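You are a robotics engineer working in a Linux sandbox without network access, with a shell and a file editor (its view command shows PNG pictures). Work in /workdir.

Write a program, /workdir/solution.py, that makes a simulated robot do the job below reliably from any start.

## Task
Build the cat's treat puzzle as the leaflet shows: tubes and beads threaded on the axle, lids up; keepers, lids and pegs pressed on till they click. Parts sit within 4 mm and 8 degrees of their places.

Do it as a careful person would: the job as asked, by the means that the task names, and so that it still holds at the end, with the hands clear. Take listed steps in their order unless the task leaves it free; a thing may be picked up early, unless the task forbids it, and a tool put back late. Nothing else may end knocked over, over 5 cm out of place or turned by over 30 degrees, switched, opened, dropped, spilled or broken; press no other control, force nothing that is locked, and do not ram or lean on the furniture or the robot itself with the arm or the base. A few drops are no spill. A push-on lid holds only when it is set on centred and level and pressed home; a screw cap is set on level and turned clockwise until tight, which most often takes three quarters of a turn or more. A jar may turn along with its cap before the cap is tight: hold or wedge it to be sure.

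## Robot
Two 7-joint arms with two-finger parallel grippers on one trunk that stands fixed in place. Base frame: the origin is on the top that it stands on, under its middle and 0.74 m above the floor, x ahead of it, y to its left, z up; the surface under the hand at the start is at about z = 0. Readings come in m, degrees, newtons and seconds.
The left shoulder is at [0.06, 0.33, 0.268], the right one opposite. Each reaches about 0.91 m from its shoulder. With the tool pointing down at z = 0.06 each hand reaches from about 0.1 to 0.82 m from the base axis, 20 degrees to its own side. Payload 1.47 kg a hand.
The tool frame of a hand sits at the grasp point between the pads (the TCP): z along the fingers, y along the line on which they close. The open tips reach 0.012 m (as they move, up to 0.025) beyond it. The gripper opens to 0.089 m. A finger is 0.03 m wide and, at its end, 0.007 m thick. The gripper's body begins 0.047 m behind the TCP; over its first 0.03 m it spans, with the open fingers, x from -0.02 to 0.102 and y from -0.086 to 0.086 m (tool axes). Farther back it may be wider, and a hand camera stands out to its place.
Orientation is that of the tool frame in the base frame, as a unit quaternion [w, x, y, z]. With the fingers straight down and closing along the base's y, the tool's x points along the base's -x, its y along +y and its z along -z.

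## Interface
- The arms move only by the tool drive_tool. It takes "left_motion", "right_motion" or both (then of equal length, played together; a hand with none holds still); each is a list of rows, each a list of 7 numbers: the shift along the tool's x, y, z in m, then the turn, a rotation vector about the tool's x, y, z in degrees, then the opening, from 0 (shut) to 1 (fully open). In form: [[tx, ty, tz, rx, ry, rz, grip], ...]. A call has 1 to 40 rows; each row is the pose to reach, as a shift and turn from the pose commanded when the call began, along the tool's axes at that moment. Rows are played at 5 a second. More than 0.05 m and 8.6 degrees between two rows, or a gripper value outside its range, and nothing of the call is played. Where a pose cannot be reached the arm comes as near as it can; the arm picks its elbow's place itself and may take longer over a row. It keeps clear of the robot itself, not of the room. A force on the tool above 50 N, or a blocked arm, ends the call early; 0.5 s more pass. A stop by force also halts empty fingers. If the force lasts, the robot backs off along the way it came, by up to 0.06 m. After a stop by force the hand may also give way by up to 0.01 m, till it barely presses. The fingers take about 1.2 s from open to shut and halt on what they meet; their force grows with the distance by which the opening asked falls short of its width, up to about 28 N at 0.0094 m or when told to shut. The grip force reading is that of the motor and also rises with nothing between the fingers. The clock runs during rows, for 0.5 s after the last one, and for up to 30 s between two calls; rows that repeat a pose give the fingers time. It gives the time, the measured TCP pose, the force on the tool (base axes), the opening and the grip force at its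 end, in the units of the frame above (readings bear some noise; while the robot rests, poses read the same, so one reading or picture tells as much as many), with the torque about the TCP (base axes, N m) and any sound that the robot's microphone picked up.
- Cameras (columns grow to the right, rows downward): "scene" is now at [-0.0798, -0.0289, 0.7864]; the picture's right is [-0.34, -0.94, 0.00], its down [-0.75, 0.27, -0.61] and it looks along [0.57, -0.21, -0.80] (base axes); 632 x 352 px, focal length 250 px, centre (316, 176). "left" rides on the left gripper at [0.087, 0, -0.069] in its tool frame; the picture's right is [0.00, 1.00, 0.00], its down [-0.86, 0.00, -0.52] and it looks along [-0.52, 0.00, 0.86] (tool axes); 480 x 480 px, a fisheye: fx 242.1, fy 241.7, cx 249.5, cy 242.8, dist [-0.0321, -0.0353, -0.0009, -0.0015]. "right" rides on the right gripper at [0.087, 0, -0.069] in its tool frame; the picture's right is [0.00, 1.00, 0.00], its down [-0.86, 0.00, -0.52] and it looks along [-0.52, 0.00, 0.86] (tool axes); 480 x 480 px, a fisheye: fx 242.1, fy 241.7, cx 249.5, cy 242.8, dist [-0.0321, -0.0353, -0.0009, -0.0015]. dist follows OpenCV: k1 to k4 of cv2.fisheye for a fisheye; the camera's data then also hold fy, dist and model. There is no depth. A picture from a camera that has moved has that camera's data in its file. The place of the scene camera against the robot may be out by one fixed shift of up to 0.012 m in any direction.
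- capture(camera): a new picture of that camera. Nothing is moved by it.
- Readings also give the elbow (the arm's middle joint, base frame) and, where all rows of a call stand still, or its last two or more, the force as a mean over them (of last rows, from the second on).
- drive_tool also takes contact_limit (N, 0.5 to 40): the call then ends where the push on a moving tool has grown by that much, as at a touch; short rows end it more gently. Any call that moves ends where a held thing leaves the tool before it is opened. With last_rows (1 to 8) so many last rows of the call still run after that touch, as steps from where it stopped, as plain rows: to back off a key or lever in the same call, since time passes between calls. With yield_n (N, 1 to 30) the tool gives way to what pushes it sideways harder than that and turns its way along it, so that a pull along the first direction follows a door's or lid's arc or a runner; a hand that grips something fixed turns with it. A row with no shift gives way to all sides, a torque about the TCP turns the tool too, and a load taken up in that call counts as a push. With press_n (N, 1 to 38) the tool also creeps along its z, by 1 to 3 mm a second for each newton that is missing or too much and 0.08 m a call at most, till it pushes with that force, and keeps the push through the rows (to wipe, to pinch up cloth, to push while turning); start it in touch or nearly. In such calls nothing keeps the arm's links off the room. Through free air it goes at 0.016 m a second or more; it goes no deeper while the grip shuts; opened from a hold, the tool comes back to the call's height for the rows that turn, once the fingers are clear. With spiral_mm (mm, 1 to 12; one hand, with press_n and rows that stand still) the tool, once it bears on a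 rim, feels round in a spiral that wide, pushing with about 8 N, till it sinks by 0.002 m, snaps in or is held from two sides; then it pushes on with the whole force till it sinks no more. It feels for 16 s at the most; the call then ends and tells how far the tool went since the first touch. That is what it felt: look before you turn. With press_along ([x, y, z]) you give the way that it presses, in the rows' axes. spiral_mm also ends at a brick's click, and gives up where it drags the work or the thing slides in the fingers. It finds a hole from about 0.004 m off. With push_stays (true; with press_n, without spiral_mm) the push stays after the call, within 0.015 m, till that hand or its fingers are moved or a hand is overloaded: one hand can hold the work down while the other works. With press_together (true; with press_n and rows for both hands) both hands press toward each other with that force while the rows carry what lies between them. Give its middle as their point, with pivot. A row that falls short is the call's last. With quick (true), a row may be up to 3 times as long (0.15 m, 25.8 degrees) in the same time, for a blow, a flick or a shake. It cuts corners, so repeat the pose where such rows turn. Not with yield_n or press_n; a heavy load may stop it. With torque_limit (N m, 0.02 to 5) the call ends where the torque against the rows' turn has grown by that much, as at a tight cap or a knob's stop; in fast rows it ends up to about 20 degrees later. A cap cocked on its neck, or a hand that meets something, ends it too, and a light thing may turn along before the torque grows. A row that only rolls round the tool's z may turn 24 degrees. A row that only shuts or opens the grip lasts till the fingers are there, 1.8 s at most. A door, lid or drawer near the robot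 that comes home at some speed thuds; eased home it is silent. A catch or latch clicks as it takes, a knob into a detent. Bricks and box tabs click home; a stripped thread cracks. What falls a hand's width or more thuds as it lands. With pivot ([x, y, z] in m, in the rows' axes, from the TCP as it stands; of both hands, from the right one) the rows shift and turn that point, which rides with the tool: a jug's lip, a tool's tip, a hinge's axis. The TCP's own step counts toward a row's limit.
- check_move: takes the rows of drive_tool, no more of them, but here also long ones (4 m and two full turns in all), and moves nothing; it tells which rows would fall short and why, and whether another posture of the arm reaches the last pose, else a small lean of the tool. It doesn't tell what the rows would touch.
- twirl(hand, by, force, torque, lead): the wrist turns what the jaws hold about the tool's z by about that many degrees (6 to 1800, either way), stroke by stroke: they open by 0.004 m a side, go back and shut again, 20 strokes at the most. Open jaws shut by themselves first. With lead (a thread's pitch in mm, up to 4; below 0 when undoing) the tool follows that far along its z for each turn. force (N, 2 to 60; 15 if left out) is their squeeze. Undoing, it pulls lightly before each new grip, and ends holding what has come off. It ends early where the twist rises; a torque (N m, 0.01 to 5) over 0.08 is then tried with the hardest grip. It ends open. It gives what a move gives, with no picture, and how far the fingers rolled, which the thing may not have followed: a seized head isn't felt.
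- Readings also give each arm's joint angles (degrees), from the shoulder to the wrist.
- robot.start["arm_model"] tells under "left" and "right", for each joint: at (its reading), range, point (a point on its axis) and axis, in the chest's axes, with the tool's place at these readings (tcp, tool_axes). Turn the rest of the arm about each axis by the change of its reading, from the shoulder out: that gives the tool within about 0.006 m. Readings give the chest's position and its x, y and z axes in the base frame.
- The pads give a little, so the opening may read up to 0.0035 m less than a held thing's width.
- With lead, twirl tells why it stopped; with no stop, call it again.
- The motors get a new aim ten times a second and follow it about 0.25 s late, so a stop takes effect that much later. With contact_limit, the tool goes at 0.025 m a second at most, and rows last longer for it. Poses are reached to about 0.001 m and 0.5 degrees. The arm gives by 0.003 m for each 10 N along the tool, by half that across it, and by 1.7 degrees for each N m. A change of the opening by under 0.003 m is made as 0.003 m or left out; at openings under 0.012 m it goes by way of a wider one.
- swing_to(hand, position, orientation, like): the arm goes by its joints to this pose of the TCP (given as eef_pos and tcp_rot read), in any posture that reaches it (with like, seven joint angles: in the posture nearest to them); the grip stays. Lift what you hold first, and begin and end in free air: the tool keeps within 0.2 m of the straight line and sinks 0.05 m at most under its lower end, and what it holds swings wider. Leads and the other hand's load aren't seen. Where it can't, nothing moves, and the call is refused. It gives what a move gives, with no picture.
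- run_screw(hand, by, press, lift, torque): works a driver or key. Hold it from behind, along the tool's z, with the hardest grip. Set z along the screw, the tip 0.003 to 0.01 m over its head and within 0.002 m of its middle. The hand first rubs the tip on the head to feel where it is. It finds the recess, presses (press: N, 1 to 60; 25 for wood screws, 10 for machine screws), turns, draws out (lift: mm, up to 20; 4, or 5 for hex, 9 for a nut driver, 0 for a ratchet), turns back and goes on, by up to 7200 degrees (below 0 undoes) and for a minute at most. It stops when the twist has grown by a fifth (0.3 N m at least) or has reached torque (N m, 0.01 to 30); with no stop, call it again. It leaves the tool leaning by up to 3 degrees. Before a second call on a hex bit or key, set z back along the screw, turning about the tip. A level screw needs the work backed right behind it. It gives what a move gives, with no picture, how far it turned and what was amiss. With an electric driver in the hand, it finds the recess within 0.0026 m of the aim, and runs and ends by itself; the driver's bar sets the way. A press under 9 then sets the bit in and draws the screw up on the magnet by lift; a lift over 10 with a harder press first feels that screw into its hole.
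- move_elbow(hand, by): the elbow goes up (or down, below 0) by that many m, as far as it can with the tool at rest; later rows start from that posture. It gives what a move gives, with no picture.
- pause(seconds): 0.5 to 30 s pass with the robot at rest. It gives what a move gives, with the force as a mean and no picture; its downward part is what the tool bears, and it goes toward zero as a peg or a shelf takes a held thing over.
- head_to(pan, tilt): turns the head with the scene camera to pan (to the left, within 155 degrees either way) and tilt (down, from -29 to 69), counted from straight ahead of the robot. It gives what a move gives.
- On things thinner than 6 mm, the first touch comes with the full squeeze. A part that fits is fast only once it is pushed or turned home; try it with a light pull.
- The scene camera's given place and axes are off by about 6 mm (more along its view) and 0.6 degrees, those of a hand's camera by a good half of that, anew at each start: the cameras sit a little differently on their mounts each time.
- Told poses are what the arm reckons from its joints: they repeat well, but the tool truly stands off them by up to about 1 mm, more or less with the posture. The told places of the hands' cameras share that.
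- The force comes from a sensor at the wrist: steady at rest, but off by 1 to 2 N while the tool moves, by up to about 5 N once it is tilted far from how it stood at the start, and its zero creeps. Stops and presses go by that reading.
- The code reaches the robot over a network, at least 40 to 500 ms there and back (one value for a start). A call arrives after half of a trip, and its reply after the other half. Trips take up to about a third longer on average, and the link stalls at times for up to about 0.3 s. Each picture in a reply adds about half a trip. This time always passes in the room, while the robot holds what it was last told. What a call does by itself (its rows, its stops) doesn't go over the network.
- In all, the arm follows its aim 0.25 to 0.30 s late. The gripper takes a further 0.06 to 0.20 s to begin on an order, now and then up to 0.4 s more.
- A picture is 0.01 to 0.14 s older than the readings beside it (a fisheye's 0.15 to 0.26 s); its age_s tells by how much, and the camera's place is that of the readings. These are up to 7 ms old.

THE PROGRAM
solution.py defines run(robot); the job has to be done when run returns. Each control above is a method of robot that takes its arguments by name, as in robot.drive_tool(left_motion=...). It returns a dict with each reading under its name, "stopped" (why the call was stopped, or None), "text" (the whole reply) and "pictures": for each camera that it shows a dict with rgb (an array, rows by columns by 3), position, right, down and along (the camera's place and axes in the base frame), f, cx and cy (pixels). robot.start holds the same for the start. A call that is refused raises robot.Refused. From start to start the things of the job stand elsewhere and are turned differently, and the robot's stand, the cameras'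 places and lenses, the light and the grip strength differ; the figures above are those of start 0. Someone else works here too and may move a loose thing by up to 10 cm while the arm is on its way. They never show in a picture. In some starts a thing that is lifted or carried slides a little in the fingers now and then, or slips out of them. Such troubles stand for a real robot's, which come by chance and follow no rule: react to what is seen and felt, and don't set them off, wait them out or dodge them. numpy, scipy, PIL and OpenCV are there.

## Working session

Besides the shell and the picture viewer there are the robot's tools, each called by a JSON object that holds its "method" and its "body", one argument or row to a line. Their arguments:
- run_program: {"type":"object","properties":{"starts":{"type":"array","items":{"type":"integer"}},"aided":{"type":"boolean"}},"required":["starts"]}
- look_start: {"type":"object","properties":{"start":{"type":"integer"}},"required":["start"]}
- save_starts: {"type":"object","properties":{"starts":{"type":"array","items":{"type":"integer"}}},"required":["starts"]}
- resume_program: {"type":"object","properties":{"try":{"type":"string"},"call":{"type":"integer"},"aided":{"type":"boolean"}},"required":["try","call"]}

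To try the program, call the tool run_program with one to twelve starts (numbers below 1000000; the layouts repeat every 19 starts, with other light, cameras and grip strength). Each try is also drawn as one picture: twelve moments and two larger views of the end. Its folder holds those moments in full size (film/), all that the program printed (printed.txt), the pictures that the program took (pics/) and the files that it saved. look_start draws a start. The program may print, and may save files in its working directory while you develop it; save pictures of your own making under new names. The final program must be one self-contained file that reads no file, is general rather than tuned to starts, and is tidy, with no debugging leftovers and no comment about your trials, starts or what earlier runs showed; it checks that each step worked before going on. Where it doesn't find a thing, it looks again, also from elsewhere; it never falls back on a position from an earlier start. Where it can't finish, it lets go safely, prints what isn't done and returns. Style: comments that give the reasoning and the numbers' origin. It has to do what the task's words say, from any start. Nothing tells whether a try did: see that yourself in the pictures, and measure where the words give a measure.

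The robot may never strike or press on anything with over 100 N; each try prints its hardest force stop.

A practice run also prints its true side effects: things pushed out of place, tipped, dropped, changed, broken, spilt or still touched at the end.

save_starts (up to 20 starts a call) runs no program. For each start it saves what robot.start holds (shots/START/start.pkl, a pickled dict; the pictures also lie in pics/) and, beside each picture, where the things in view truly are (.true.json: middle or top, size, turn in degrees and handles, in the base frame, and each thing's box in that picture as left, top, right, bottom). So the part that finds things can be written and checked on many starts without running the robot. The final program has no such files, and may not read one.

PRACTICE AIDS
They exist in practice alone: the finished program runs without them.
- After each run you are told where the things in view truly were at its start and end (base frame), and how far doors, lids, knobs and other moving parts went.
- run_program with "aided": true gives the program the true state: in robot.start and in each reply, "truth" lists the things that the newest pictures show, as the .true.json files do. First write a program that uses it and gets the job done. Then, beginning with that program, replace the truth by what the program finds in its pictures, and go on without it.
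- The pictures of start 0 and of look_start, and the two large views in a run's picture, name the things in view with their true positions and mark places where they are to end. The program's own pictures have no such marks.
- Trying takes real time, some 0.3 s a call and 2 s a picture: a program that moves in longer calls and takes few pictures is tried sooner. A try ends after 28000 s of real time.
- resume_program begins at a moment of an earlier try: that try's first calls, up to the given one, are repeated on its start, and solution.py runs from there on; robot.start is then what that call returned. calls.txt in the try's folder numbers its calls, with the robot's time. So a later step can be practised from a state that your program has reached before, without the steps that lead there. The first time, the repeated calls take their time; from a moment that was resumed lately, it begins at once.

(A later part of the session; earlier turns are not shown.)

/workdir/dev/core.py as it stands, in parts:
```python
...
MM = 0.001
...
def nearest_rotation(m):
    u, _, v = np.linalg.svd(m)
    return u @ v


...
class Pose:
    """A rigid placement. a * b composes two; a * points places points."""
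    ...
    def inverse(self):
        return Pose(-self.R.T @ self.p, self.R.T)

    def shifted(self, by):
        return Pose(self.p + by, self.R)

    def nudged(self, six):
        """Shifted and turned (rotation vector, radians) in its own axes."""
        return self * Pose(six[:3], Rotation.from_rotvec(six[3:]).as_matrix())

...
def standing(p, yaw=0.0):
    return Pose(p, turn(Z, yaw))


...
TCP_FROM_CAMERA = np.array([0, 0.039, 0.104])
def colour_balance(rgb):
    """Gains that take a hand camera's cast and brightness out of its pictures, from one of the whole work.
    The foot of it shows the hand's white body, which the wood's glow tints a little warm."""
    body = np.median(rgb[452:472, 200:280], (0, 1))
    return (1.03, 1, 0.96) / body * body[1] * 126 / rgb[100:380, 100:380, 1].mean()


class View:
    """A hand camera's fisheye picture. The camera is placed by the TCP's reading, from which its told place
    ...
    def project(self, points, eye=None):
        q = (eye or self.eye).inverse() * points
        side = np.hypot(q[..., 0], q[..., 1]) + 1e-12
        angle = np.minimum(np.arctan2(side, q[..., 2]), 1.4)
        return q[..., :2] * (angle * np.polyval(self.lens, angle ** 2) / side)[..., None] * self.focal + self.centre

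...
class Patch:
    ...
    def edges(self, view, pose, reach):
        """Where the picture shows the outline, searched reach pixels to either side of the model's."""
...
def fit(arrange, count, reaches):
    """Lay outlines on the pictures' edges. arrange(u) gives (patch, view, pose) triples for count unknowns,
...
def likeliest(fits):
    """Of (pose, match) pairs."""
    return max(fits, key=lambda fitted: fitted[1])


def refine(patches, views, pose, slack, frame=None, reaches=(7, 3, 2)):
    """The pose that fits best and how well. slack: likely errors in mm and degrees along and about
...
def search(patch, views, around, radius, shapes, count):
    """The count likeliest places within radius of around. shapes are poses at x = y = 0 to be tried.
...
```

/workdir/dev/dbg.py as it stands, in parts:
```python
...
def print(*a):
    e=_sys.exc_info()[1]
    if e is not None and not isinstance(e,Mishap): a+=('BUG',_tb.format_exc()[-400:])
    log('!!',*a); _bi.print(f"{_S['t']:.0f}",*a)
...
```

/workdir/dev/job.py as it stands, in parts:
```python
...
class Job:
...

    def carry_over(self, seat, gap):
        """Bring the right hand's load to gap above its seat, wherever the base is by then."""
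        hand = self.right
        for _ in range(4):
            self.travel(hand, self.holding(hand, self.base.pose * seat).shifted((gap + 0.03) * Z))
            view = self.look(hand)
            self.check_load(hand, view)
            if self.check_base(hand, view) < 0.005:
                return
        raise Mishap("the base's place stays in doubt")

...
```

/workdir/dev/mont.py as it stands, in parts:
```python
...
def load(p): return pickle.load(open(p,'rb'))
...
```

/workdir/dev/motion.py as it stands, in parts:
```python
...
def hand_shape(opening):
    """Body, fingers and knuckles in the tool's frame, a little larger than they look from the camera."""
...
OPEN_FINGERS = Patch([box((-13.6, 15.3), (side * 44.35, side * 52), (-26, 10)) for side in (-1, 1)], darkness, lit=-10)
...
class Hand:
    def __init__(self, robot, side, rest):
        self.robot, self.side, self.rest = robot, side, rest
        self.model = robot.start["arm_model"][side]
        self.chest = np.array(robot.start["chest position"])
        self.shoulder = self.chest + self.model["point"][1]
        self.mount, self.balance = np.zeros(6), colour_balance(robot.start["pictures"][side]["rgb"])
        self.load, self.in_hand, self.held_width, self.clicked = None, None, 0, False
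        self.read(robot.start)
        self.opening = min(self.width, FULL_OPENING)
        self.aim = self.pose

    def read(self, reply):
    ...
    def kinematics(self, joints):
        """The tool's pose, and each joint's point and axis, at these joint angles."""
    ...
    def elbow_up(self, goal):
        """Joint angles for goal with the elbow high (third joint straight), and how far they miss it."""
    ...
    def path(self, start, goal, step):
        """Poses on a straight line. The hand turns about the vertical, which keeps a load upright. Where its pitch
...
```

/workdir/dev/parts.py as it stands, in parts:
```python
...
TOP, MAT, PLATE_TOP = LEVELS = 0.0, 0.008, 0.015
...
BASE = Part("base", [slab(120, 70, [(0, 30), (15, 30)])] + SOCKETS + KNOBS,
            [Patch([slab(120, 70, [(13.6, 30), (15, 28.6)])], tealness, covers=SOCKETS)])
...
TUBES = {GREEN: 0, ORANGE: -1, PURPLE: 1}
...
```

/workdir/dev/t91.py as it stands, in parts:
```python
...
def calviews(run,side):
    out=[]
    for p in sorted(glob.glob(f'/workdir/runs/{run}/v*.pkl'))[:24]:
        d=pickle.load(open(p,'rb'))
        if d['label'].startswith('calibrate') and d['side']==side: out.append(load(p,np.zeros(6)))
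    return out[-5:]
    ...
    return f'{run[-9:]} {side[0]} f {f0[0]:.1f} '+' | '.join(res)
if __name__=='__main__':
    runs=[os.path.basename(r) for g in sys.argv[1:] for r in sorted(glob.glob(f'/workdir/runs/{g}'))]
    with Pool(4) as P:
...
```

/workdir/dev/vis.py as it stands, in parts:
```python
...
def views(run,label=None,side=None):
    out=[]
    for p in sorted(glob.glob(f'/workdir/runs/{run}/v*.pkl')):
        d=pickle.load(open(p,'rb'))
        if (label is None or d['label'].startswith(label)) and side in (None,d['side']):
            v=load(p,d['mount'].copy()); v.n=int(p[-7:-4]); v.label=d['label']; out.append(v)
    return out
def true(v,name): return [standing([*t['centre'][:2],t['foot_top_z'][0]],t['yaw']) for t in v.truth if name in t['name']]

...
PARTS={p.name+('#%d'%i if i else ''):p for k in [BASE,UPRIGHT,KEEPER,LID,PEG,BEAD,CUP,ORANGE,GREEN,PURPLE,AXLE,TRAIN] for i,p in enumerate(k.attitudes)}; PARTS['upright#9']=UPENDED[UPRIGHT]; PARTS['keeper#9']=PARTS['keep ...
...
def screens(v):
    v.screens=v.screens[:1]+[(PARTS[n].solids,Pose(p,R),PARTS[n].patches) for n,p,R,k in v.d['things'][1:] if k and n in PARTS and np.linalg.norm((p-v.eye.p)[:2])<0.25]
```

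```bash
cd /workdir/dev && for d in ../runs/0[2-6]*/; do n=$(ls $d/v*.pkl 2>/dev/null | wc -l); [ -f $d/v001.pkl ] && [ $n -gt 60 ] && echo -n "$(basename $d):$n "; done; echo; cat > t93.py <<'E'
exec(open('t91.py').read().split('def job')[0])
np.set_printoptions(precision=1)
class R0: pass
def hand(run,side):
    st=pickle.load(open(sorted(glob.glob(f'/workdir/runs/{run}/ck*'))[0],'rb'))['start']
    h=Hand.__new__(Hand); h.model=st['arm_model'][side]; h.chest=np.array(st['chest position']); return h
def job(a):
    run,side=a
    V=views(run,None,side); C=[v for v in V if v.label.startswith('calibrate')][-5:]
    if len(C)<5: return
    H=hand(run,side); base=Pose(*C[-1].d['things'][0][1:3]); mount=np.zeros(6)
    T=[]
    for v in V:
        if v.label.startswith('pick'):
            L=[(np.linalg.norm((p-v.hand.p)[:2]),n,Pose(p,R)) for n,p,R,k in v.d['things'][1:] if k and n in PARTS and n!='axle']
            d,n,q=min(L,key=lambda l:l[0])
            if d<0.012: screens(v); T.append((v,n,q))
        elif v.label.startswith('carry_over'):
            screens(v); T.append((v,'base',Pose(*v.d['things'][0][1:3])))
    for v in C+[t[0] for t in T]:
        v.mount=mount; v.told0,v.hand0=v.told,v.hand; _,v.pts,v.axes=H.kinematics(H.elbow_up(v.hand)[0])
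    out={}
    for mode,extra in (('now',0),('z',0),('tilt',2),('joint',6)):
        def corr(v,u):
            if mode=='now': c=Pose()
            elif mode=='joint':
                w=v.axes[:6]*(u[10:]*np.radians(0.1))[:,None]; c=Pose().nudged(np.r_[np.cross(w,-v.pts[:6]).sum(0),w.sum(0)])
            else: c=Pose(base.p).nudged(np.r_[0,0,-u[8]*0.001,np.radians(0.15)*np.r_[u[10:],0,0][:2],0])*Pose(-base.p)
            v.told,v.hand=c*v.told0,c*v.hand0
        def arrange(u):
            mount[:]=u[:6]*np.repeat([0.004,0.007],3)
            for v in C: corr(v,u)
            pose=base.nudged(np.r_[u[6:9]*(0.01,0.01,0.001*(mode=='now')),0,0,u[9]*0.05])
            return [(BASE.patches[0],v,pose) for v in C]+[(OPEN_FINGERS,v,v.hand) for v in C]
        u,m=fit(arrange,10+extra,(14,8,4,2)); A=arrange(u); res=[]
        for v,n,q in T:
            corr(v,u); P=PARTS[n]
            q1,m1=refine(P.patches,[v],q,(4,4,0,0,0,4 if P.period and P not in TUBES else 0),reaches=(9,4,2))
            q2,m2=refine(P.patches,[v],q1,(4,4,10,0,0,1 if P.period and P not in TUBES else 0),reaches=(4,2))
            res.append((n,(q2.p-q1.p)[2]*1000,m1,m2))
        out[mode]=(u,res)
    return run,side,out
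if __name__=='__main__':
    runs=[os.path.basename(r) for g in sys.argv[1:] for r in sorted(glob.glob(f'/workdir/runs/{g}'))]
    with Pool(2) as P: R=[r for r in P.map(job,[(r,'right') for r in runs]) if r]
    pickle.dump(R,open('t93.pkl','wb'))
E
time OMP_NUM_THREADS=1 python t93.py '064_*' '056_*' '066_*' && python - <<'E'
import pickle,numpy as np
np.set_printoptions(precision=1,suppress=True,linewidth=200)
R=pickle.load(open('/workdir/dev/t93.pkl','rb'))
for run,side,o in R: print(run,'z',o['now'][0][8].round(1),'tilt',o['tilt'][0][10:]*1.5,'joint',o['joint'][0][10:],'lid',*[np.round(np.median([r[1] for r in o[m][1] if r[0]=='lid'] or [0]),1) for m in o])
for n in ('base','lid','keeper','cup','peg','upright','bead'):
    print(n,end=': ')
    for m in ('now','z','tilt','joint'):
        a=np.array([r[1:] for _,_,o in R for r in o[m][1] if r[0]==n and r[3]>0.6])
        print(f'{m} {a[:,0].mean():.1f}±{a[:,0].std():.2f} m {a[:,1].mean():.3f} p3 {np.percentile(a[:,1],3):.2f}',end=' | ')
    print(len(a))
E
```

```text
021_start11:63 021_start16:70 021_start25:61 022_start11:85 022_start19:115 022_start20:85 022_start21:83 023_start16:91 023_start19:69 023_start22:101 024_start19:144 024_start22:84 024_start24:92 024_start25:98 025_start16:101 025_start19:103 025_start20:117 025_start26:98 027_start27:84 027_start28:67 027_start29:87 027_start30:86 027_start31:108 027_start32:90 036_start33:86 036_start34:89 036_start35:102 036_start36:98 036_start37:76 036_start38:156 038_start37:178 038_start39:246 038_start40:92 038_start41:84 038_start42:65 038_start43:290 046_start39:90 046_start45:95 046_start46:93 046_start47:89 046_start48:90 046_start49:89 046_start50:87 048_start51:96 048_start52:94 048_start53:108 048_start54:92 048_start55:96 048_start56:89 048_start57:89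 048_start58:90 056_start59:90 056_start60:342 056_start61:89 056_start62:66 056_start63:92 056_start64:114 056_start65:99 056_start66:96 064_start67:97 064_start68:87 064_start69:91 064_start70:96 064_start71:98 064_start72:90 064_start73:91 064_start74:104 064_start75:87 064_start76:119 064_start77:89 064_start78:89 
064_start67 z -0.1 tilt [ 0.3 -0.5] joint [ 0.   0.1 -0.4 -0.3  0.   0.2] lid 1.1 1.1 1.3 1.1
064_start68 z -0.1 tilt [-0.1  0. ] joint [-0.  -0.1 -0.2 -0.1 -0.2  0.1] lid 1.3 1.5 1.4 1.5
064_start69 z 0.0 tilt [-0.6  0.7] joint [ 0.   0.  -0.3  0.1 -0.7  0.5] lid 0.8 0.8 0.5 0.7
064_start70 z 0.0 tilt [0.2 0.3] joint [ 0.   0.  -0.1  0.1  0.3  0.6] lid 1.0 0.9 1.1 0.9
064_start71 z -0.4 tilt [-0.1  0.1] joint [-0.  -0.3  0.  -0.2 -0.4  0.4] lid 0.7 1.1 1.0 1.1
064_start72 z 0.1 tilt [0.4 0.3] joint [0.  0.1 0.  0.  0.2 0.1] lid 1.5 1.4 1.6 1.4
064_start73 z -0.0 tilt [-0.1 -0.4] joint [ 0.   0.1  0.1 -0.2  0.4  0.4] lid 1.8 1.8 1.7 1.8
064_start74 z 0.4 tilt [ 0.4 -0.2] joint [ 0.   0.5 -0.   0.   0.6  0.1] lid 1.3 0.8 1.0 0.8
064_start75 z 0.3 tilt [0.4 0.4] joint [ 0.   0.3 -0.1  0.2 -0.4 -0.1] lid 1.3 0.9 1.2 0.8
064_start76 z -0.3 tilt [-0.1  0.4] joint [ 0.  -0.3  0.  -0.1  0.1  0.6] lid 1.2 1.5 1.5 1.6
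064_start77 z 0.2 tilt [-0.1  0.5] joint [ 0.   0.1  0.1  0.1 -0.1  0.4] lid 1.7 1.6 1.5 1.5
064_start78 z -0.0 tilt [-0.  -0.1] joint [ 0.   0.1  0.1 -0.1  0.2 -0.1] lid 0.8 0.8 0.8 0.8
056_start59 z 0.1 tilt [-0.5  1. ] joint [0.  0.  0.1 0.1 0.  0.5] lid 0.9 0.8 0.4 0.7
056_start60 z -0.4 tilt [ 0.9 -0.7] joint [-0.  -0.1 -0.1 -0.5  1.   0.1] lid 0.0 0.0 0.0 0.0
056_start61 z 0.2 tilt [0.2 0.2] joint [-0.   0.1 -0.1  0.1 -0.   0.3] lid 1.4 1.2 1.4 1.2
056_start62 z 0.1 tilt [-0.4  0.8] joint [ 0.1  0.   0.   0.2 -0.2  0.4] lid 0.0 0.0 0.0 0.0
056_start63 z 0.8 tilt [-0.2  0.6] joint [ 0.   0.6 -0.2  0.6  0.1  0.5] lid 1.9 1.1 0.9 0.8
056_start64 z -0.1 tilt [-0.4 -0.1] joint [ 0.  -0.1  0.2 -0.1  0.   0.4] lid 1.3 1.4 1.1 1.4
056_start65 z -0.3 tilt [-0.1  0.4] joint [-0.  -0.4 -0.  -0.   0.1  0.3] lid 1.1 1.4 1.4 1.5
056_start66 z -0.6 tilt [ 0.1 -0.2] joint [ 0.  -0.5 -0.1 -0.3 -0.   0.5] lid 0.8 1.4 1.4 1.5
066_start1000 z 2.3 tilt [-0.8  2.5] joint [ 0.   1.8 -0.2  1.5 -0.3  0.1] lid 0.0 0.0 0.0 0.0
066_start1007 z -1.1 tilt [-0.3 -0.7] joint [ 0.  -0.9  0.1 -0.4 -1.7 -0.6] lid 0.0 0.0 0.0 0.0
base: now -0.2±0.50 m 0.983 p3 0.92 | z -0.1±0.35 m 0.984 p3 0.93 | tilt -0.1±0.34 m 0.985 p3 0.93 | joint -0.2±0.35 m 0.983 p3 0.93 | 277
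lid: now 1.2±0.39 m 0.868 p3 0.77 | z 1.1±0.33 m 0.873 p3 0.80 | tilt 1.1±0.38 m 0.874 p3 0.80 | joint 1.1±0.37 m 0.874 p3 0.80 | 54
keeper: now -1.3±0.41 m 0.978 p3 0.94 | z -1.3±0.28 m 0.976 p3 0.95 | tilt -1.3±0.36 m 0.977 p3 0.95 | joint -1.4±0.28 m 0.975 p3 0.95 | 36
cup: now 1.6±0.43 m 0.923 p3 0.80 | z 1.6±0.39 m 0.934 p3 0.86 | tilt 1.5±0.38 m 0.931 p3 0.82 | joint 1.5±0.41 m 0.936 p3 0.87 | 18
peg: now -0.0±0.74 m 0.998 p3 0.97 | z -0.1±0.60 m 0.998 p3 0.97 | tilt -0.1±0.64 m 0.998 p3 0.97 | joint -0.1±0.58 m 0.998 p3 0.97 | 74
upright: now 0.3±0.63 m 0.977 p3 0.96 | z 0.4±0.63 m 0.976 p3 0.96 | tilt 0.4±0.70 m 0.975 p3 0.96 | joint 0.3±0.66 m 0.976 p3 0.96 | 42
bead: now 4.0±1.26 m 0.999 p3 1.00 | z 4.0±1.10 m 1.000 p3 1.00 | tilt 3.9±1.11 m 1.000 p3 1.00 | joint 4.0±1.06 m 1.000 p3 1.00 | 40
real	0m48.423s
user	1m26.929s
sys	0m2.156s
```

```bash
cd /workdir/dev && cat > t94.py <<'E'
exec(open('vis.py').read())
import sys,os
from PIL import Image
np.set_printoptions(precision=1)
def jviews(run,side,n=6):
    fs=sorted(glob.glob(f'/workdir/runs/{run}/pics/*_{side}.png'),key=lambda f:int(os.path.basename(f).split('_')[0])); out=[]
    fs=[f for f in fs if not os.path.basename(f).startswith('000')]
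    for f in fs[:n]:
        pic=json.load(open(f[:-3]+'json')); pic['rgb']=np.array(Image.open(f).convert('RGB'))
        if not out: bal=colour_balance(pic['rgb'])
        axes=nearest_rotation(np.array([pic["right"],pic["down"],pic["along"]]).T)
        Rc=np.array([[0,1,0],[-0.8546,0,-0.5193],[-0.5193,0,0.8546]]).T
        stray=np.array([[.69,1.16,-.3],[.67,1.19,-.18],[-.39,1.2,.16],[.39,1.09,.77],[.88,-.02,-.46],[.8,.96,.26]])[len(out)]*MM*(side=='right')
        v=View(pic,Pose(pic['position']+axes@(TCP_FROM_CAMERA-stray),axes@Rc.T),np.zeros(6),bal); v.screens=[(hand_shape(0.0887),v.hand,[OPEN_FINGERS])]; out.append(v)
    return out
for run in [os.path.basename(r) for g in sys.argv[1:] for r in sorted(glob.glob(f'/workdir/runs/{g}'))]:
    V=jviews(run,'right'); shapes=[standing((0,0,TOP),yaw) for yaw in range(0,180,6)]
    base,m=likeliest(refine(BASE.patches,V[:1],g,(20,20,5,0,0,8),reaches=(12,5,2)) for g in search(BASE.patches[0],V[:1],np.array([0.53,-0.2,0.015]),0.2,shapes,2))
    base=standing([*base.p[:2],0],base.yaw); C=V[1:]; mount=np.zeros(6)
    for v in C: v.mount=mount
    def arrange(u):
        mount[:]=u[:6]*np.repeat([0.004,0.007],3)
        pose=base.nudged(np.r_[u[6:9]*(0.01,0.01,0.003),0,0,u[9]*0.05])
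        return [(BASE.patches[0],v,pose) for v in C]
    u,m=fit(arrange,10,(14,8,4,2)); A=arrange(u)
    miss=np.concatenate([((v.project(q*e[0])-e[1])*e[2]).sum(1) for p,v,q in A for e in [p.edges(v,q,2)]])
    print(run,'z %.1f rms %.2f'%(u[8]*3,miss.std()),end='; ')
E
OMP_NUM_THREADS=1 python t94.py '065_*' '064_*'
```

```text
065_start1000 z 2.4 rms 0.30; 065_start1001 z -1.0 rms 0.28; 065_start1002 z -4.7 rms 0.28; 065_start1003 z -0.0 rms 0.23; 065_start1004 z -0.4 rms 0.25; 065_start1005 z -0.3 rms 0.22; 065_start1006 z 1.0 rms 0.22; 065_start1007 z -0.5 rms 0.41; 065_start1008 z -0.4 rms 0.24; 065_start1009 z 0.4 rms 0.25; 065_start1010 z -1.0 rms 0.24; 065_start1011 z -0.4 rms 0.23; 064_start67 z -0.6 rms 0.24; 064_start68 z -0.1 rms 0.25; 064_start69 z -0.1 rms 0.23; 064_start70 z -0.4 rms 0.21; 064_start71 z -0.8 rms 0.25; 064_start72 z -0.1 rms 0.23; 064_start73 z -0.2 rms 0.22; 064_start74 z -0.1 rms 0.26; 064_start75 z 0.1 rms 0.26; 064_start76 z -0.9 rms 0.23; 064_start77 z -0.5 rms 0.25; 064_start78 z -0.3 rms 0.21; 
```

```bash
cd /workdir/dev && OMP_NUM_THREADS=1 python t94.py '027_*' '036_*' '038_*' '046_*' '048_*' '056_*' | sed 's/0.._start//g'
```

```text
Traceback (most recent call last):
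  File "/workdir/dev/t94.py", line 18, in <module>
    base,m=likeliest(refine(BASE.patches,V[:1],g,(20,20,5,0,0,8),reaches=(12,5,2)) for g in search(BASE.patches[0],V[:1],np.array([0.53,-0.2,0.015]),0.2,shapes,2))
                                                                                            ~~~~~~^^^^^^^^^^^^^^^^^^^^^^^^^^^^^^^^^^^^^^^^^^^^^^^^^^^^^^^^^^^^^^^^
  File "<string>", line 422, in search
ValueError: zero-size array to reduction operation minimum which has no identity
```

{"method": "save_starts", "body": {
  "starts": [1000,1002,1007]
}}

```text
shots/1000: start.pkl, pics/000_scene.true.json, pics/000_right.true.json, pics/000_left.true.json
shots/1002: start.pkl, pics/000_scene.true.json, pics/000_right.true.json, pics/000_left.true.json
shots/1007: start.pkl, pics/000_scene.true.json, pics/000_right.true.json, pics/000_left.true.json
```

```bash
cd /workdir/dev && python - <<'E'
import pickle,json,numpy as np,glob
np.set_printoptions(precision=4,suppress=True,linewidth=200)
for s in (100,101,102,1000,1002,1007):
    d=pickle.load(open(f'/workdir/shots/{s}/start.pkl','rb'))
    t=json.load(open(f'/workdir/shots/{s}/pics/000_scene.true.json'))
    T=t if isinstance(t,list) else [v for v in t.values() if isinstance(v,list)][0]
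    b=[x for x in T if 'base' in x['name']][0]
    print(s,d['chest position'],np.array(d['chest axes']).ravel(),b['centre'],b.get('foot_top_z'),d['right_eef_pos'],np.array(d['arm_model']['right']['tcp'])+d['chest position'],d['right_joint angles'])
E
cat > t95.py <<'E'
exec(open('t91.py').read().split('def job')[0])
def job(a):
    run,side=a
    try: C=calviews(run,side)
    except Exception: return
    if len(C)<5: return
    base=Pose(*C[-1].d['things'][0][1:3]); mount=np.zeros(6)
    for v in C: v.mount=mount
    def arrange(u):
        mount[:]=u[:6]*np.repeat([0.004,0.007],3)
        pose=base.nudged(np.r_[u[6:9]*(0.01,0.01,0.003),0,0,u[9]*0.05])
        return [(BASE.patches[0],v,pose) for v in C]+[(OPEN_FINGERS,v,v.hand) for v in C]
    u,m=fit(arrange,10,(14,8,4,2)); return f'{run.split("start")[1]}{side[0]} {u[8]*3:.1f}'
runs=[os.path.basename(r) for g in sys.argv[1:] for r in sorted(glob.glob(f'/workdir/runs/{g}'))]
with Pool(2) as P: print('; '.join(r for r in P.map(job,[(r,s) for s in('right','left') for r in runs]) if r))
E
OMP_NUM_THREADS=1 python t95.py '025_*' '027_*' '036_*' '038_*' '046_*' '048_*' '066_*'
```

```text
100 [-0.0, -0.0, 0.268] [ 1.     -0.0002  0.      0.0002  1.      0.      0.      0.      1.    ] [0.565, -0.232, 0.021] [0.0, 0.041] [0.4502, -0.4002, 0.2788] [ 0.4504 -0.4001  0.2788] [-37.2, -17.2, 23.9, 124.5, 7.2, 71.5, 163.3]
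101 [0.0, 0.0001, 0.2682] [ 1.     -0.0002  0.      0.0002  1.      0.      0.      0.      1.    ] [0.495, -0.232, 0.021] [0.0, 0.041] [0.3338, -0.3211, 0.3503] [ 0.3337 -0.321   0.3506] [60.4, -53.0, -33.1, 128.9, -26.2, 98.3, -145.0]
102 [-0.0001, -0.0001, 0.268] [1. 0. 0. 0. 1. 0. 0. 0. 1.] [0.542, -0.232, 0.021] [0.0, 0.041] [0.3712, -0.3839, 0.3175] [ 0.3709 -0.3841  0.3176] [-39.0, -35.1, 21.5, 131.2, 12.3, 82.2, 157.2]
1000 [0.0001, -0.0001, 0.2679] [ 1.     -0.0002  0.      0.0002  1.      0.      0.      0.      1.    ] [0.514, -0.214, 0.021] [0.0, 0.041] [0.4066, -0.335, 0.3075] [ 0.4068 -0.3351  0.3075] [61.0, -41.4, -44.9, 127.0, -27.6, 85.4, -153.2]
1002 [0.0002, -0.0001, 0.268] [ 1.     -0.0002  0.      0.0002  1.      0.      0.      0.      1.    ] [0.531, -0.146, 0.021] [0.0, 0.041] [0.3758, -0.2702, 0.3386] [ 0.3759 -0.2702  0.3386] [72.6, -45.8, -40.2, 125.2, -27.6, 92.6, -139.2]
1007 [0.0001, 0.0001, 0.2679] [ 1.     -0.0002  0.      0.0002  1.      0.      0.      0.      1.    ] [0.542, -0.225, 0.021] [0.0, 0.041] [0.5027, -0.4231, 0.264] [ 0.5029 -0.4231  0.2638] [-25.1, -4.5, 12.6, 115.8, 1.4, 68.7, 167.2]
16r -0.4; 19r -0.0; 20r 0.2; 26r -0.0; 27r -0.0; 28r -0.4; 29r 0.4; 30r -0.2; 31r -0.3; 32r -0.5; 33r 0.0; 34r -0.0; 35r -0.2; 36r 0.3; 37r -0.1; 38r -0.5; 37r -0.1; 39r 0.4; 40r -0.2; 41r -0.5; 42r -0.1; 43r -0.1; 39r 0.2; 44r 0.4; 45r -0.3; 46r 0.3; 47r 0.1; 48r 0.1; 49r -0.2; 50r 0.2; 51r -0.6; 52r -0.0; 53r 0.0; 54r -0.1; 55r 0.1; 56r 0.1; 57r -0.1; 58r 0.1; 1000r 2.5; 1007r -1.1; 16l 0.7; 19l 0.1; 20l -0.1; 26l -0.4; 27l 0.2; 28l -0.7; 29l -0.5; 30l -0.3; 31l 0.2; 32l 0.3; 33l 0.3; 34l -0.4; 35l -0.3; 36l 0.5; 37l -1.2; 38l 0.2; 37l -1.1; 40l -0.5; 41l -0.0; 42l 0.1; 43l -0.5; 39l -0.3; 44l -1.1; 45l -0.4; 46l -0.1; 47l 1.0; 48l -0.2; 49l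 -0.3; 50l -0.0; 51l 0.4; 52l 0.6; 53l -0.5; 54l 0.1; 55l 0.2; 56l 0.6; 57l 0.3; 58l 0.3; 1000l -0.4; 1007l 0.4
```

```bash
cd /workdir/dev && ./lg 066_start1000 0 30 'swing|elbow' 10 150; python - <<'E'
import pickle,json,numpy as np,glob
for s in (101,1002):
    d=pickle.load(open(f'/workdir/shots/{s}/start.pkl','rb'))
    print(s,list(d.keys())); print(d['text'][:900]); print({k:v for k,v in d['pictures']['right'].items() if k!='rgb'}); print(d['arm_model']['right']['point'])
E
```

```text
c0 STEP 1 swing
c1 swing_to left None [-26. -14. -1. 120. -0. 74. -27.]
c1 STEP 2 swing
c2 swing_to right None [-22. -3. -2. 112. -0. 71. -24.]
101 ['stopped', 'text', 'time', 'left_eef_pos', 'left_tcp_rot', 'left_wrist_force', 'left_moment', 'left_gripper_width', 'left_gripper_force', 'left_joint angles', 'left_elbow', 'right_eef_pos', 'right_tcp_rot', 'right_wrist_force', 'right_moment', 'right_gripper_width', 'right_gripper_force', 'right_joint angles', 'right_elbow', 'chest position', 'chest axes', 'head pan, tilt', 'pictures', 'arm_model']
time: 0.0
left_eef_pos: [0.513, 0.0189, 0.3174]
left_tcp_rot: [0.0, 0.0, 1.0, 0.0]
left_wrist_force: [0.0, 0.0, 0.0]
left_moment: [0.0, 0.0, 0.0]
left_gripper_width: 0.0888
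left_gripper_force: 0.0
left_joint angles: [14.3, 15.4, 24.2, 84.2, -6.3, 81.8, -141.4]
left_elbow: [0.175, 0.278, 0.5379]
right_eef_pos: [0.3338, -0.3211, 0.3503]
right_tcp_rot: [-0.001, 0.001, 1.0, -0.001]
right_wrist_force: [0.0, 0.0, 0.0]
right_moment: [0.0, 0.0, 0.0]
right_gripper_width: 0.0888
right_gripper_force: 0.0
right_joint angles: [60.4, -53.0, -33.1, 128.9, -26.2, 98.3, -145.0]
right_elbow: [-0.0179, -0.5249, 0.4791]
chest position: [0.0, 0.0001, 0.2682]
chest axes: [[1.0, -0.0002, 0.0], [0.0002, 1.0, 0.0], [0.0, 0.0, 1.0]]
head pan, tilt: [-15.3, 50.7]
{'position': array([ 0.2479, -0.3215,  0.4198]), 'right': array([ 7.e-04,  1.e+00, -6.e-04]), 'down': array([ 8.563e-01, -3.000e-04,  5.166e-01]), 'along': array([ 5.166e-01, -8.000e-04, -8.563e-01]), 'f': 242.1, 'cx': 249.5, 'cy': 242.8, 'fy': 241.7, 'dist': array([-0.0321, -0.0353, -0.0009, -0.0015]), 'model': 'fisheye', 'age_s': 0.187}
[[0.06, -0.33, 0.0], [0.06, -0.33, 0.0], [-0.0557, -0.5334, 0.1764], [-0.0176, -0.5246, 0.2115], [0.2717, -0.3643, 0.3293], [0.2717, -0.3643, 0.3293], [0.3339, -0.3209, 0.2322]]
1002 ['stopped', 'text', 'time', 'left_eef_pos', 'left_tcp_rot', 'left_wrist_force', 'left_moment', 'left_gripper_width', 'left_gripper_force', 'left_joint angles', 'left_elbow', 'right_eef_pos', 'right_tcp_rot', 'right_wrist_force', 'right_moment', 'right_gripper_width', 'right_gripper_force', 'right_joint angles', 'right_elbow', 'chest position', 'chest axes', 'head pan, tilt', 'pictures', 'arm_model']
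time: 0.0
left_eef_pos: [0.4484, 0.1149, 0.2536]
left_tcp_rot: [0.0, 0.0, 1.0, 0.0]
left_wrist_force: [0.0, 0.0, 0.0]
left_moment: [0.0, 0.0, 0.0]
left_gripper_width: 0.0888
left_gripper_force: 0.1
left_joint angles: [31.9, -5.8, -2.8, 119.1, -0.3, 66.7, -150.8]
left_elbow: [0.0801, 0.32, 0.5649]
right_eef_pos: [0.3758, -0.2702, 0.3386]
right_tcp_rot: [0.0, 0.0, 1.0, 0.0]
right_wrist_force: [0.0, 0.0, 0.0]
right_moment: [0.0, 0.0, 0.0]
right_gripper_width: 0.0888
right_gripper_force: 0.0
right_joint angles: [72.6, -45.8, -40.2, 125.2, -27.6, 92.6, -139.2]
right_elbow: [0.0381, -0.5141, 0.501]
chest position: [0.0002, -0.0001, 0.268]
chest axes: [[1.0, -0.0002, 0.0], [0.0002, 1.0, 0.0], [0.0, 0.0, 1.0]]
head pan, tilt: [-10.9, 50.7]
{'position': array([ 0.2892, -0.2694,  0.4078]), 'right': array([ 1.2e-03,  1.0e+00, -3.0e-04]), 'down': array([ 0.8554, -0.0009,  0.518 ]), 'along': array([ 5.180e-01, -8.000e-04, -8.554e-01]), 'f': 242.1, 'cx': 249.5, 'cy': 242.8, 'fy': 241.7, 'dist': array([-0.0321, -0.0353, -0.0009, -0.0015]), 'model': 'fisheye', 'age_s': 0.195}
[[0.06, -0.33, 0.0], [0.06, -0.33, 0.0], [-0.0027, -0.5304, 0.2044], [0.038, -0.5138, 0.2331], [0.3182, -0.3197, 0.3174], [0.3182, -0.3197, 0.3174], [0.3757, -0.27, 0.2204]]
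```

```bash
cd /workdir/dev && cat > t96.py <<'E'
exec(open('t93.py').read().split('def job')[0])
from PIL import Image
TWIN={1000+k:f'064_start{69+k}' for k in range(10)}; TWIN[1010]='056_start60'; TWIN[1011]='056_start61'
def jviews(start,side):
    R=views(TWIN[start],None,side); out=[]
    fs=sorted(glob.glob(f'/workdir/runs/065_start{start}/pics/*_{side}.png'),key=lambda f:int(os.path.basename(f).split('_')[0]))
    key=lambda p:np.r_[p['position'],0.2*np.array(p['right']),0.2*np.array(p['along'])]
    K=np.array([key(r.d['pic']) for r in R]); bal=None
    for f in fs:
        pic=json.load(open(f[:-3]+'json')); d=np.linalg.norm(K-key(pic),axis=1); r=R[d.argmin()]
        if bal is None: bal=colour_balance(np.array(Image.open(f).convert('RGB')))
        if d.min()>0.02: continue
        pic['rgb']=np.array(Image.open(f).convert('RGB')); axes=nearest_rotation(np.array([pic["right"],pic["down"],pic["along"]]).T)
        h=Pose(pic['position'],axes)*Pose(r.d['pic']['position'],r.told.R).inverse()*r.hand
        v=View(pic,h,np.zeros(6),bal); v.screens=[(hand_shape(r.state['w']),h,[OPEN_FINGERS])]; v.label,v.d,v.truth,v.n=r.label,r.d,r.truth,int(os.path.basename(f).split('_')[0]); out.append(v)
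    return out
MODES={'now':0,'z':0,'tilt':2,'joint':6,'jz':6}
def job(a):
    run,side=a
    V=jviews(run,side) if type(run) is int else views(run,None,side); C=[v for v in V if v.label.startswith('calibrate')][-5:]
    if len(C)<5: return
    H=hand(TWIN.get(run,run),side); base=Pose(*C[-1].d['things'][0][1:3]); mount=np.zeros(6)
    T=[]
    for v in V:
        if v.label.startswith('pick'):
            L=[(np.linalg.norm((p-v.hand.p)[:2]),n,Pose(p,R)) for n,p,R,k in v.d['things'][1:] if k and n in PARTS and n!='axle']
            d,n,q=min(L,key=lambda l:l[0])
            if d<0.012: screens(v); T.append((v,n,q))
        elif v.label.startswith('carry_over'):
            screens(v); T.append((v,'base',Pose(*v.d['things'][0][1:3])))
    for v in C+[t[0] for t in T]:
        v.mount=mount; v.told0,v.hand0=v.told,v.hand; _,v.pts,v.axes=H.kinematics(H.elbow_up(v.hand)[0])
    out={}
    for mode,extra in MODES.items():
        def corr(v,u):
            if mode=='now': c=Pose()
            elif mode[0]=='j':
                w=v.axes[:6]*(u[10:]*np.radians(0.2))[:,None]; c=Pose().nudged(np.r_[np.cross(w,-v.pts[:6]).sum(0),w.sum(0)]).shifted(-u[8]*0.003*Z*(mode=='jz'))
            else: c=Pose(base.p).nudged(np.r_[0,0,-u[8]*0.003,np.radians(0.3)*np.r_[u[10:],0,0][:2],0])*Pose(-base.p)
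            v.told,v.hand=c*v.told0,c*v.hand0
        def arrange(u):
            mount[:]=u[:6]*np.repeat([0.004,0.007],3)
            for v in C: corr(v,u)
            pose=base.nudged(np.r_[u[6:9]*(0.01,0.01,0.001*(mode=='now')),0,0,u[9]*0.05])
            return [(BASE.patches[0],v,pose) for v in C]+[(OPEN_FINGERS,v,v.hand) for v in C]
        u,m=fit(arrange,10+extra,(14,8,4,2)); A=arrange(u); res=[]
        miss=np.concatenate([((v.project(q*e[0])-e[1])*e[2]).sum(1) for p,v,q in A[:5] for e in [p.edges(v,q,2)]])
        for v,n,q in T:
            corr(v,u); P=PARTS[n]
            q1,m1=refine(P.patches,[v],q,(4,4,0,0,0,4 if P.period and P not in TUBES else 0),reaches=(9,4,2))
            q2,m2=refine(P.patches,[v],q1,(4,4,10,0,0,1 if P.period and P not in TUBES else 0),reaches=(4,2))
            res.append((n,(q2.p-q1.p)[2]*1000,m1,m2,*q.p[:2]))
        out[mode]=(u,res,miss.std(),(A[0][2].p-true(C[0],'base')[0].p)*1000)
    return run,side,out
if __name__=='__main__':
    with Pool(2) as P: R=[r for r in P.map(job,[(r,s) for s in('right','left') for r in TWIN]) if r]
    pickle.dump(R,open('t96.pkl','wb'))
E
OMP_NUM_THREADS=1 python t96.py && cat > t97.py <<'E'
import pickle,numpy as np
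np.set_printoptions(precision=1,suppress=True,linewidth=200)
R=pickle.load(open('/workdir/dev/t96.pkl','rb'))
for run,side,o in R: print(run,side[0],'z',(o['z'][0][8]*3).round(1),'xy',o['z'][3][:2],'tilt',o['tilt'][0][10:]*3,'joint',o['joint'][0][11:]*2,'rms',*[round(o[m][2]*100) for m in o])
for n in ('base','lid','keeper','cup','peg'):
    print(n,end=': ')
    for m in R[0][2]:
        a=np.array([r[1:] for _,s,o in R for r in o[m][1] if r[0]==n and r[3]>0.6 and s=='right'])
        print(f'{m} {a[:,0].mean():.1f}±{a[:,0].std():.2f} p3 {np.percentile(a[:,1],3):.2f}',end=' | ')
    print(len(a))
E
python t97.py
```

```text
Traceback (most recent call last):
  File "/workdir/dev/t96.py", line 1, in <module>
    exec(open('t93.py').read().split('def job')[0])
    ~~~~^^^^^^^^^^^^^^^^^^^^^^^^^^^^^^^^^^^^^^^^^^^
  File "<string>", line 1
    exec(open('t91.py').read().split('
                                     ^
SyntaxError: unterminated string literal (detected at line 1)
python3.13: can't open file '/workdir/dev/t97.py': [Errno 2] No such file or directory
```

```bash
cd /workdir/dev && sed -i "1s/.*/exec(open('t93.py').read().split('def job(a)')[0])/" t96.py && cat > t97.py <<'E'
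import pickle,numpy as np
np.set_printoptions(precision=1,suppress=True,linewidth=200)
R=pickle.load(open('/workdir/dev/t96.pkl','rb'))
for run,side,o in R: print(run,side[0],'z',(o['z'][0][8]*3).round(1),'xy',o['z'][3][:2],'tilt',o['tilt'][0][10:]*3,'joint',o['joint'][0][11:]*2,'rms',*[round(o[m][2]*100) for m in o])
for n in ('base','lid','keeper','cup','peg'):
    print(n,end=': ')
    for m in R[0][2]:
        a=np.array([r[1:] for _,s,o in R for r in o[m][1] if r[0]==n and r[3]>0.6 and s=='right'])
        print(f'{m} {a[:,0].mean():.1f}±{a[:,0].std():.2f} p3 {np.percentile(a[:,1],3):.2f}',end=' | ')
    print(len(a))
E
OMP_NUM_THREADS=1 python t96.py && python t97.py
```

```text
1000 r z 2.4 xy [1.4 0.7] tilt [-2.3  4.1] joint [ 2.1 -0.4  1.2 -0.7  0.2] rms 35 33 24 21 21
1001 r z -0.5 xy [-0.2 -0.4] tilt [ 0.1 -2.2] joint [ 0.1 -0.2 -0.9 -0.   0. ] rms 28 28 25 26 25
1002 r z -0.5 xy [0.  0.8] tilt [1.4 1.1] joint [-0.1 -0.2 -0.4  0.7 -0.7] rms 23 23 21 28 28
1003 r z 0.1 xy [ 0.9 -1. ] tilt [-0.8  0.7] joint [-0.  -0.1  0.2  0.1  0.7] rms 21 21 20 20 20
1004 r z -0.5 xy [0.2 0.8] tilt [-0.6 -0. ] joint [-0.2  0.2 -0.6 -0.3  1.3] rms 23 23 23 20 20
1005 r z -0.0 xy [2.3 0.7] tilt [-0.   0.5] joint [-0.2 -0.6  0.1  0.1  0.8] rms 20 20 20 18 18
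1006 r z 1.0 xy [0.3 0.4] tilt [0.3 1.4] joint [ 0.7  1.1  0.7 -0.3 -0.3] rms 22 22 21 21 21
1007 r z -1.1 xy [-0.6  0.9] tilt [-0.5 -1.1] joint [-1.3  1.   0.3 -2.8 -0.4] rms 37 37 38 25 25
1008 r z 0.0 xy [1.2 0.5] tilt [-0.1  1.2] joint [ 0.2 -0.2 -0.2 -0.1  0.4] rms 24 24 23 23 22
1009 r z 1.2 xy [ 1.2 -0.6] tilt [1.  1.2] joint [ 1.3 -0.2  0.3  0.  -0.7] rms 23 23 22 22 22
1010 r z -0.3 xy [0.1 1.9] tilt [0.5 0.2] joint [-0.1 -0.2 -0.3  0.7  0.8] rms 23 23 23 20 20
1011 r z -0.2 xy [-1.   0.9] tilt [ 0.4 -0.9] joint [ 0.3  0.  -0.6  0.1 -0.5] rms 23 23 23 22 22
1000 l z -0.6 xy [ 0.  -0.1] tilt [-0.5 -0.1] joint [ 0.2  0.4 -0.8  0.7 -0.2] rms 21 20 20 18 18
1001 l z 0.3 xy [3.1 0.1] tilt [ 0.5 -0.7] joint [ 0.3  1.5 -0.4 -2.4 -0.3] rms 35 35 35 25 25
1003 l z 0.7 xy [ 2.3 -2.6] tilt [ 1.3 -0. ] joint [ 0.5 -0.1 -0.   0.2  0.3] rms 22 22 21 21 21
1004 l z -0.0 xy [0.2 0.6] tilt [1.1 0.2] joint [-0.1  0.1 -0.1  0.   1. ] rms 18 18 17 15 15
1005 l z -0.3 xy [2.3 2.3] tilt [-0.  -0.3] joint [ 0.2 -0.1 -0.5  0.1 -0.1] rms 18 18 18 17 17
1006 l z -0.7 xy [-2.4  1.3] tilt [ 0.1 -0.9] joint [-0.8 -0.5  0.5  0.4 -0.4] rms 20 20 20 19 19
1007 l z 0.3 xy [-0.1  0.8] tilt [ 0.1 -1.5] joint [ 1.   0.6 -0.6 -0.4 -1.5] rms 24 24 24 18 18
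1008 l z -0.2 xy [2.2 1.2] tilt [1.1 0.4] joint [-0.   0.8 -0.  -0.  -0.1] rms 21 21 20 20 19
1009 l z -0.3 xy [ 0.8 -2.3] tilt [ 0.7 -0.4] joint [-0.2 -0.2  0.1  0.7  0.2] rms 20 20 19 18 17
1010 l z -0.0 xy [-1.3  1.5] tilt [ 1.5 -0.3] joint [ 0.1 -0.1 -0.3 -0.5  0.6] rms 22 22 21 20 20
1011 l z -0.4 xy [-0.8  1.4] tilt [ 0.8 -0.3] joint [-0.5 -0.5 -0.  -0.2  0.7] rms 18 18 18 16 16
base: now 0.1±1.01 p3 0.79 | z -0.1±0.47 p3 0.90 | tilt -0.2±0.45 p3 0.91 | joint -0.2±0.43 p3 0.90 | jz -0.2±0.43 p3 0.90 | 142
lid: now 1.4±1.08 p3 0.39 | z 1.1±0.33 p3 0.81 | tilt 1.0±0.69 p3 0.77 | joint 1.0±0.37 p3 0.81 | jz 1.0±0.38 p3 0.82 | 32
keeper: now -1.0±1.26 p3 0.92 | z -1.2±0.39 p3 0.95 | tilt -1.1±0.83 p3 0.72 | joint -1.3±0.34 p3 0.95 | jz -1.3±0.34 p3 0.95 | 22
cup: now 1.4±0.53 p3 0.71 | z 1.3±0.24 p3 0.92 | tilt 1.2±0.54 p3 0.92 | joint 1.3±0.29 p3 0.92 | jz 1.3±0.29 p3 0.92 | 9
peg: now 0.1±0.77 p3 0.98 | z 0.0±0.51 p3 0.99 | tilt -0.1±0.56 p3 0.98 | joint -0.0±0.54 p3 0.98 | jz -0.0±0.55 p3 0.99 | 36
```

```bash
cd /workdir/dev && cat > t98.py <<'E'
exec(open('t93.py').read().split('def job(a)')[0])
def job(a):
    run,seed=a; side='right'
    V=views(run,None,side); C=[v for v in V if v.label.startswith('calibrate')][-5:]
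    H=hand(run,side); base=Pose(*C[-1].d['things'][0][1:3]); mount=V[-1].mount.copy(); T=[]
    for v in V:
        if v.label.startswith('pick'):
            L=[(np.linalg.norm((p-v.hand.p)[:2]),n,Pose(p,R)) for n,p,R,k in v.d['things'][1:] if k and n in PARTS and n!='axle']
            d,n,q=min(L,key=lambda l:l[0])
            if d<0.012 and n in('lid','cup','keeper'): screens(v); T.append((v,n,q))
        elif v.label.startswith('carry_over'):
            screens(v); T.append((v,'base',Pose(*v.d['things'][0][1:3])))
    def E(v,o):
        w=v.axes[:6]*np.radians(o)[:,None]; return Pose().nudged(np.r_[np.cross(w,-v.pts[:6]).sum(0),w.sum(0)])
    ref=[]
    for v,n,q in T:
        q1,m=refine(PARTS[n].patches,[v],q,(4,4,0,0,0,4 if n!='cup' else 0),reaches=(9,4,2)); ref.append(q1.inverse()*(v.hand.p-0.04*Z))
    off=np.random.default_rng(seed).normal(size=6)*0.22*(seed>0)
    for v in C+[t[0] for t in T]:
        v.mount=mount; _,v.pts,v.axes=H.kinematics(H.elbow_up(v.hand)[0]); v.told0,v.hand0=E(v,off)*v.told,E(v,off)*v.hand
    out=[]
    for mode,extra in (('now',0),('z',0),('joint',6)):
        def corr(v,u):
            c=Pose() if mode=='now' else E(v,u[10:]*0.15) if mode=='joint' else Pose(-u[8]*0.003*Z)
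            v.told,v.hand=c*v.told0,c*v.hand0
        def arrange(u):
            mount[:]=u[:6]*np.repeat([0.004,0.007],3)
            for v in C: corr(v,u)
            pose=base.nudged(np.r_[u[6:9]*(0.01,0.01,0.001*(mode=='now')),0,0,u[9]*0.05])
            return [(BASE.patches[0],v,pose) for v in C]+[(OPEN_FINGERS,v,v.hand) for v in C]
        u,m=fit(arrange,10+extra,(14,8,4,2)); A=arrange(u); res=[]
        acc=min(refine(BASE.patches,[v],A[0][2],(0.1,0,0,0,0,0),reaches=(2,))[1] for v in C)
        for (v,n,q),r in zip(T,ref):
            corr(v,u); q1,m1=refine(PARTS[n].patches,[v],q,(4,4,0,0,0,4 if n!='cup' else 0),reaches=(9,4,2))
            res.append((n=='base',m1,np.linalg.norm((q1.inverse()*(v.hand.p-0.04*Z)-r)[:2])*1000))
        res=np.array(res); b=res[:,0]>0
        out.append([acc,res[b,1].min(),res[~b,1].min(),res[b,2].max(),res[~b,2].max()])
    return out
if __name__=='__main__':
    np.set_printoptions(precision=2)
    runs=[f'064_start{k}' for k in(68,69,70,72,73,75,77,78)]
    with Pool(2) as P:
        R=np.array(P.map(job,[(r,0) for r in runs])); print('none\n',np.median(R,0),'\n',R.max(0)[:,3:])
        R=np.array(P.map(job,[(r,1+i*3+k) for i,r in enumerate(runs) for k in range(3)])); print('acc, base m, part m, base err, part err: median\n',np.median(R,0),'\nworst\n',np.c_[R.min(0)[:,:3],R.max(0)[:,3:]])
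E
time OMP_NUM_THREADS=1 python t98.py
```

```text
none
 [[1.   0.94 0.82 0.   0.  ]
 [1.   0.94 0.82 0.05 0.05]
 [1.   0.94 0.84 0.34 0.15]] 
 [[0.   0.  ]
 [0.22 0.26]
 [0.67 0.34]]
acc, base m, part m, base err, part err: median
 [[0.92 0.6  0.46 3.09 2.3 ]
 [0.98 0.89 0.81 2.03 0.82]
 [1.   0.92 0.86 0.53 0.32]] 
worst
 [[0.61 0.43 0.   7.41 7.88]
 [0.59 0.62 0.   5.31 7.55]
 [0.98 0.81 0.   1.37 5.05]]
real	0m32.622s
user	1m2.667s
sys	0m0.961s
```

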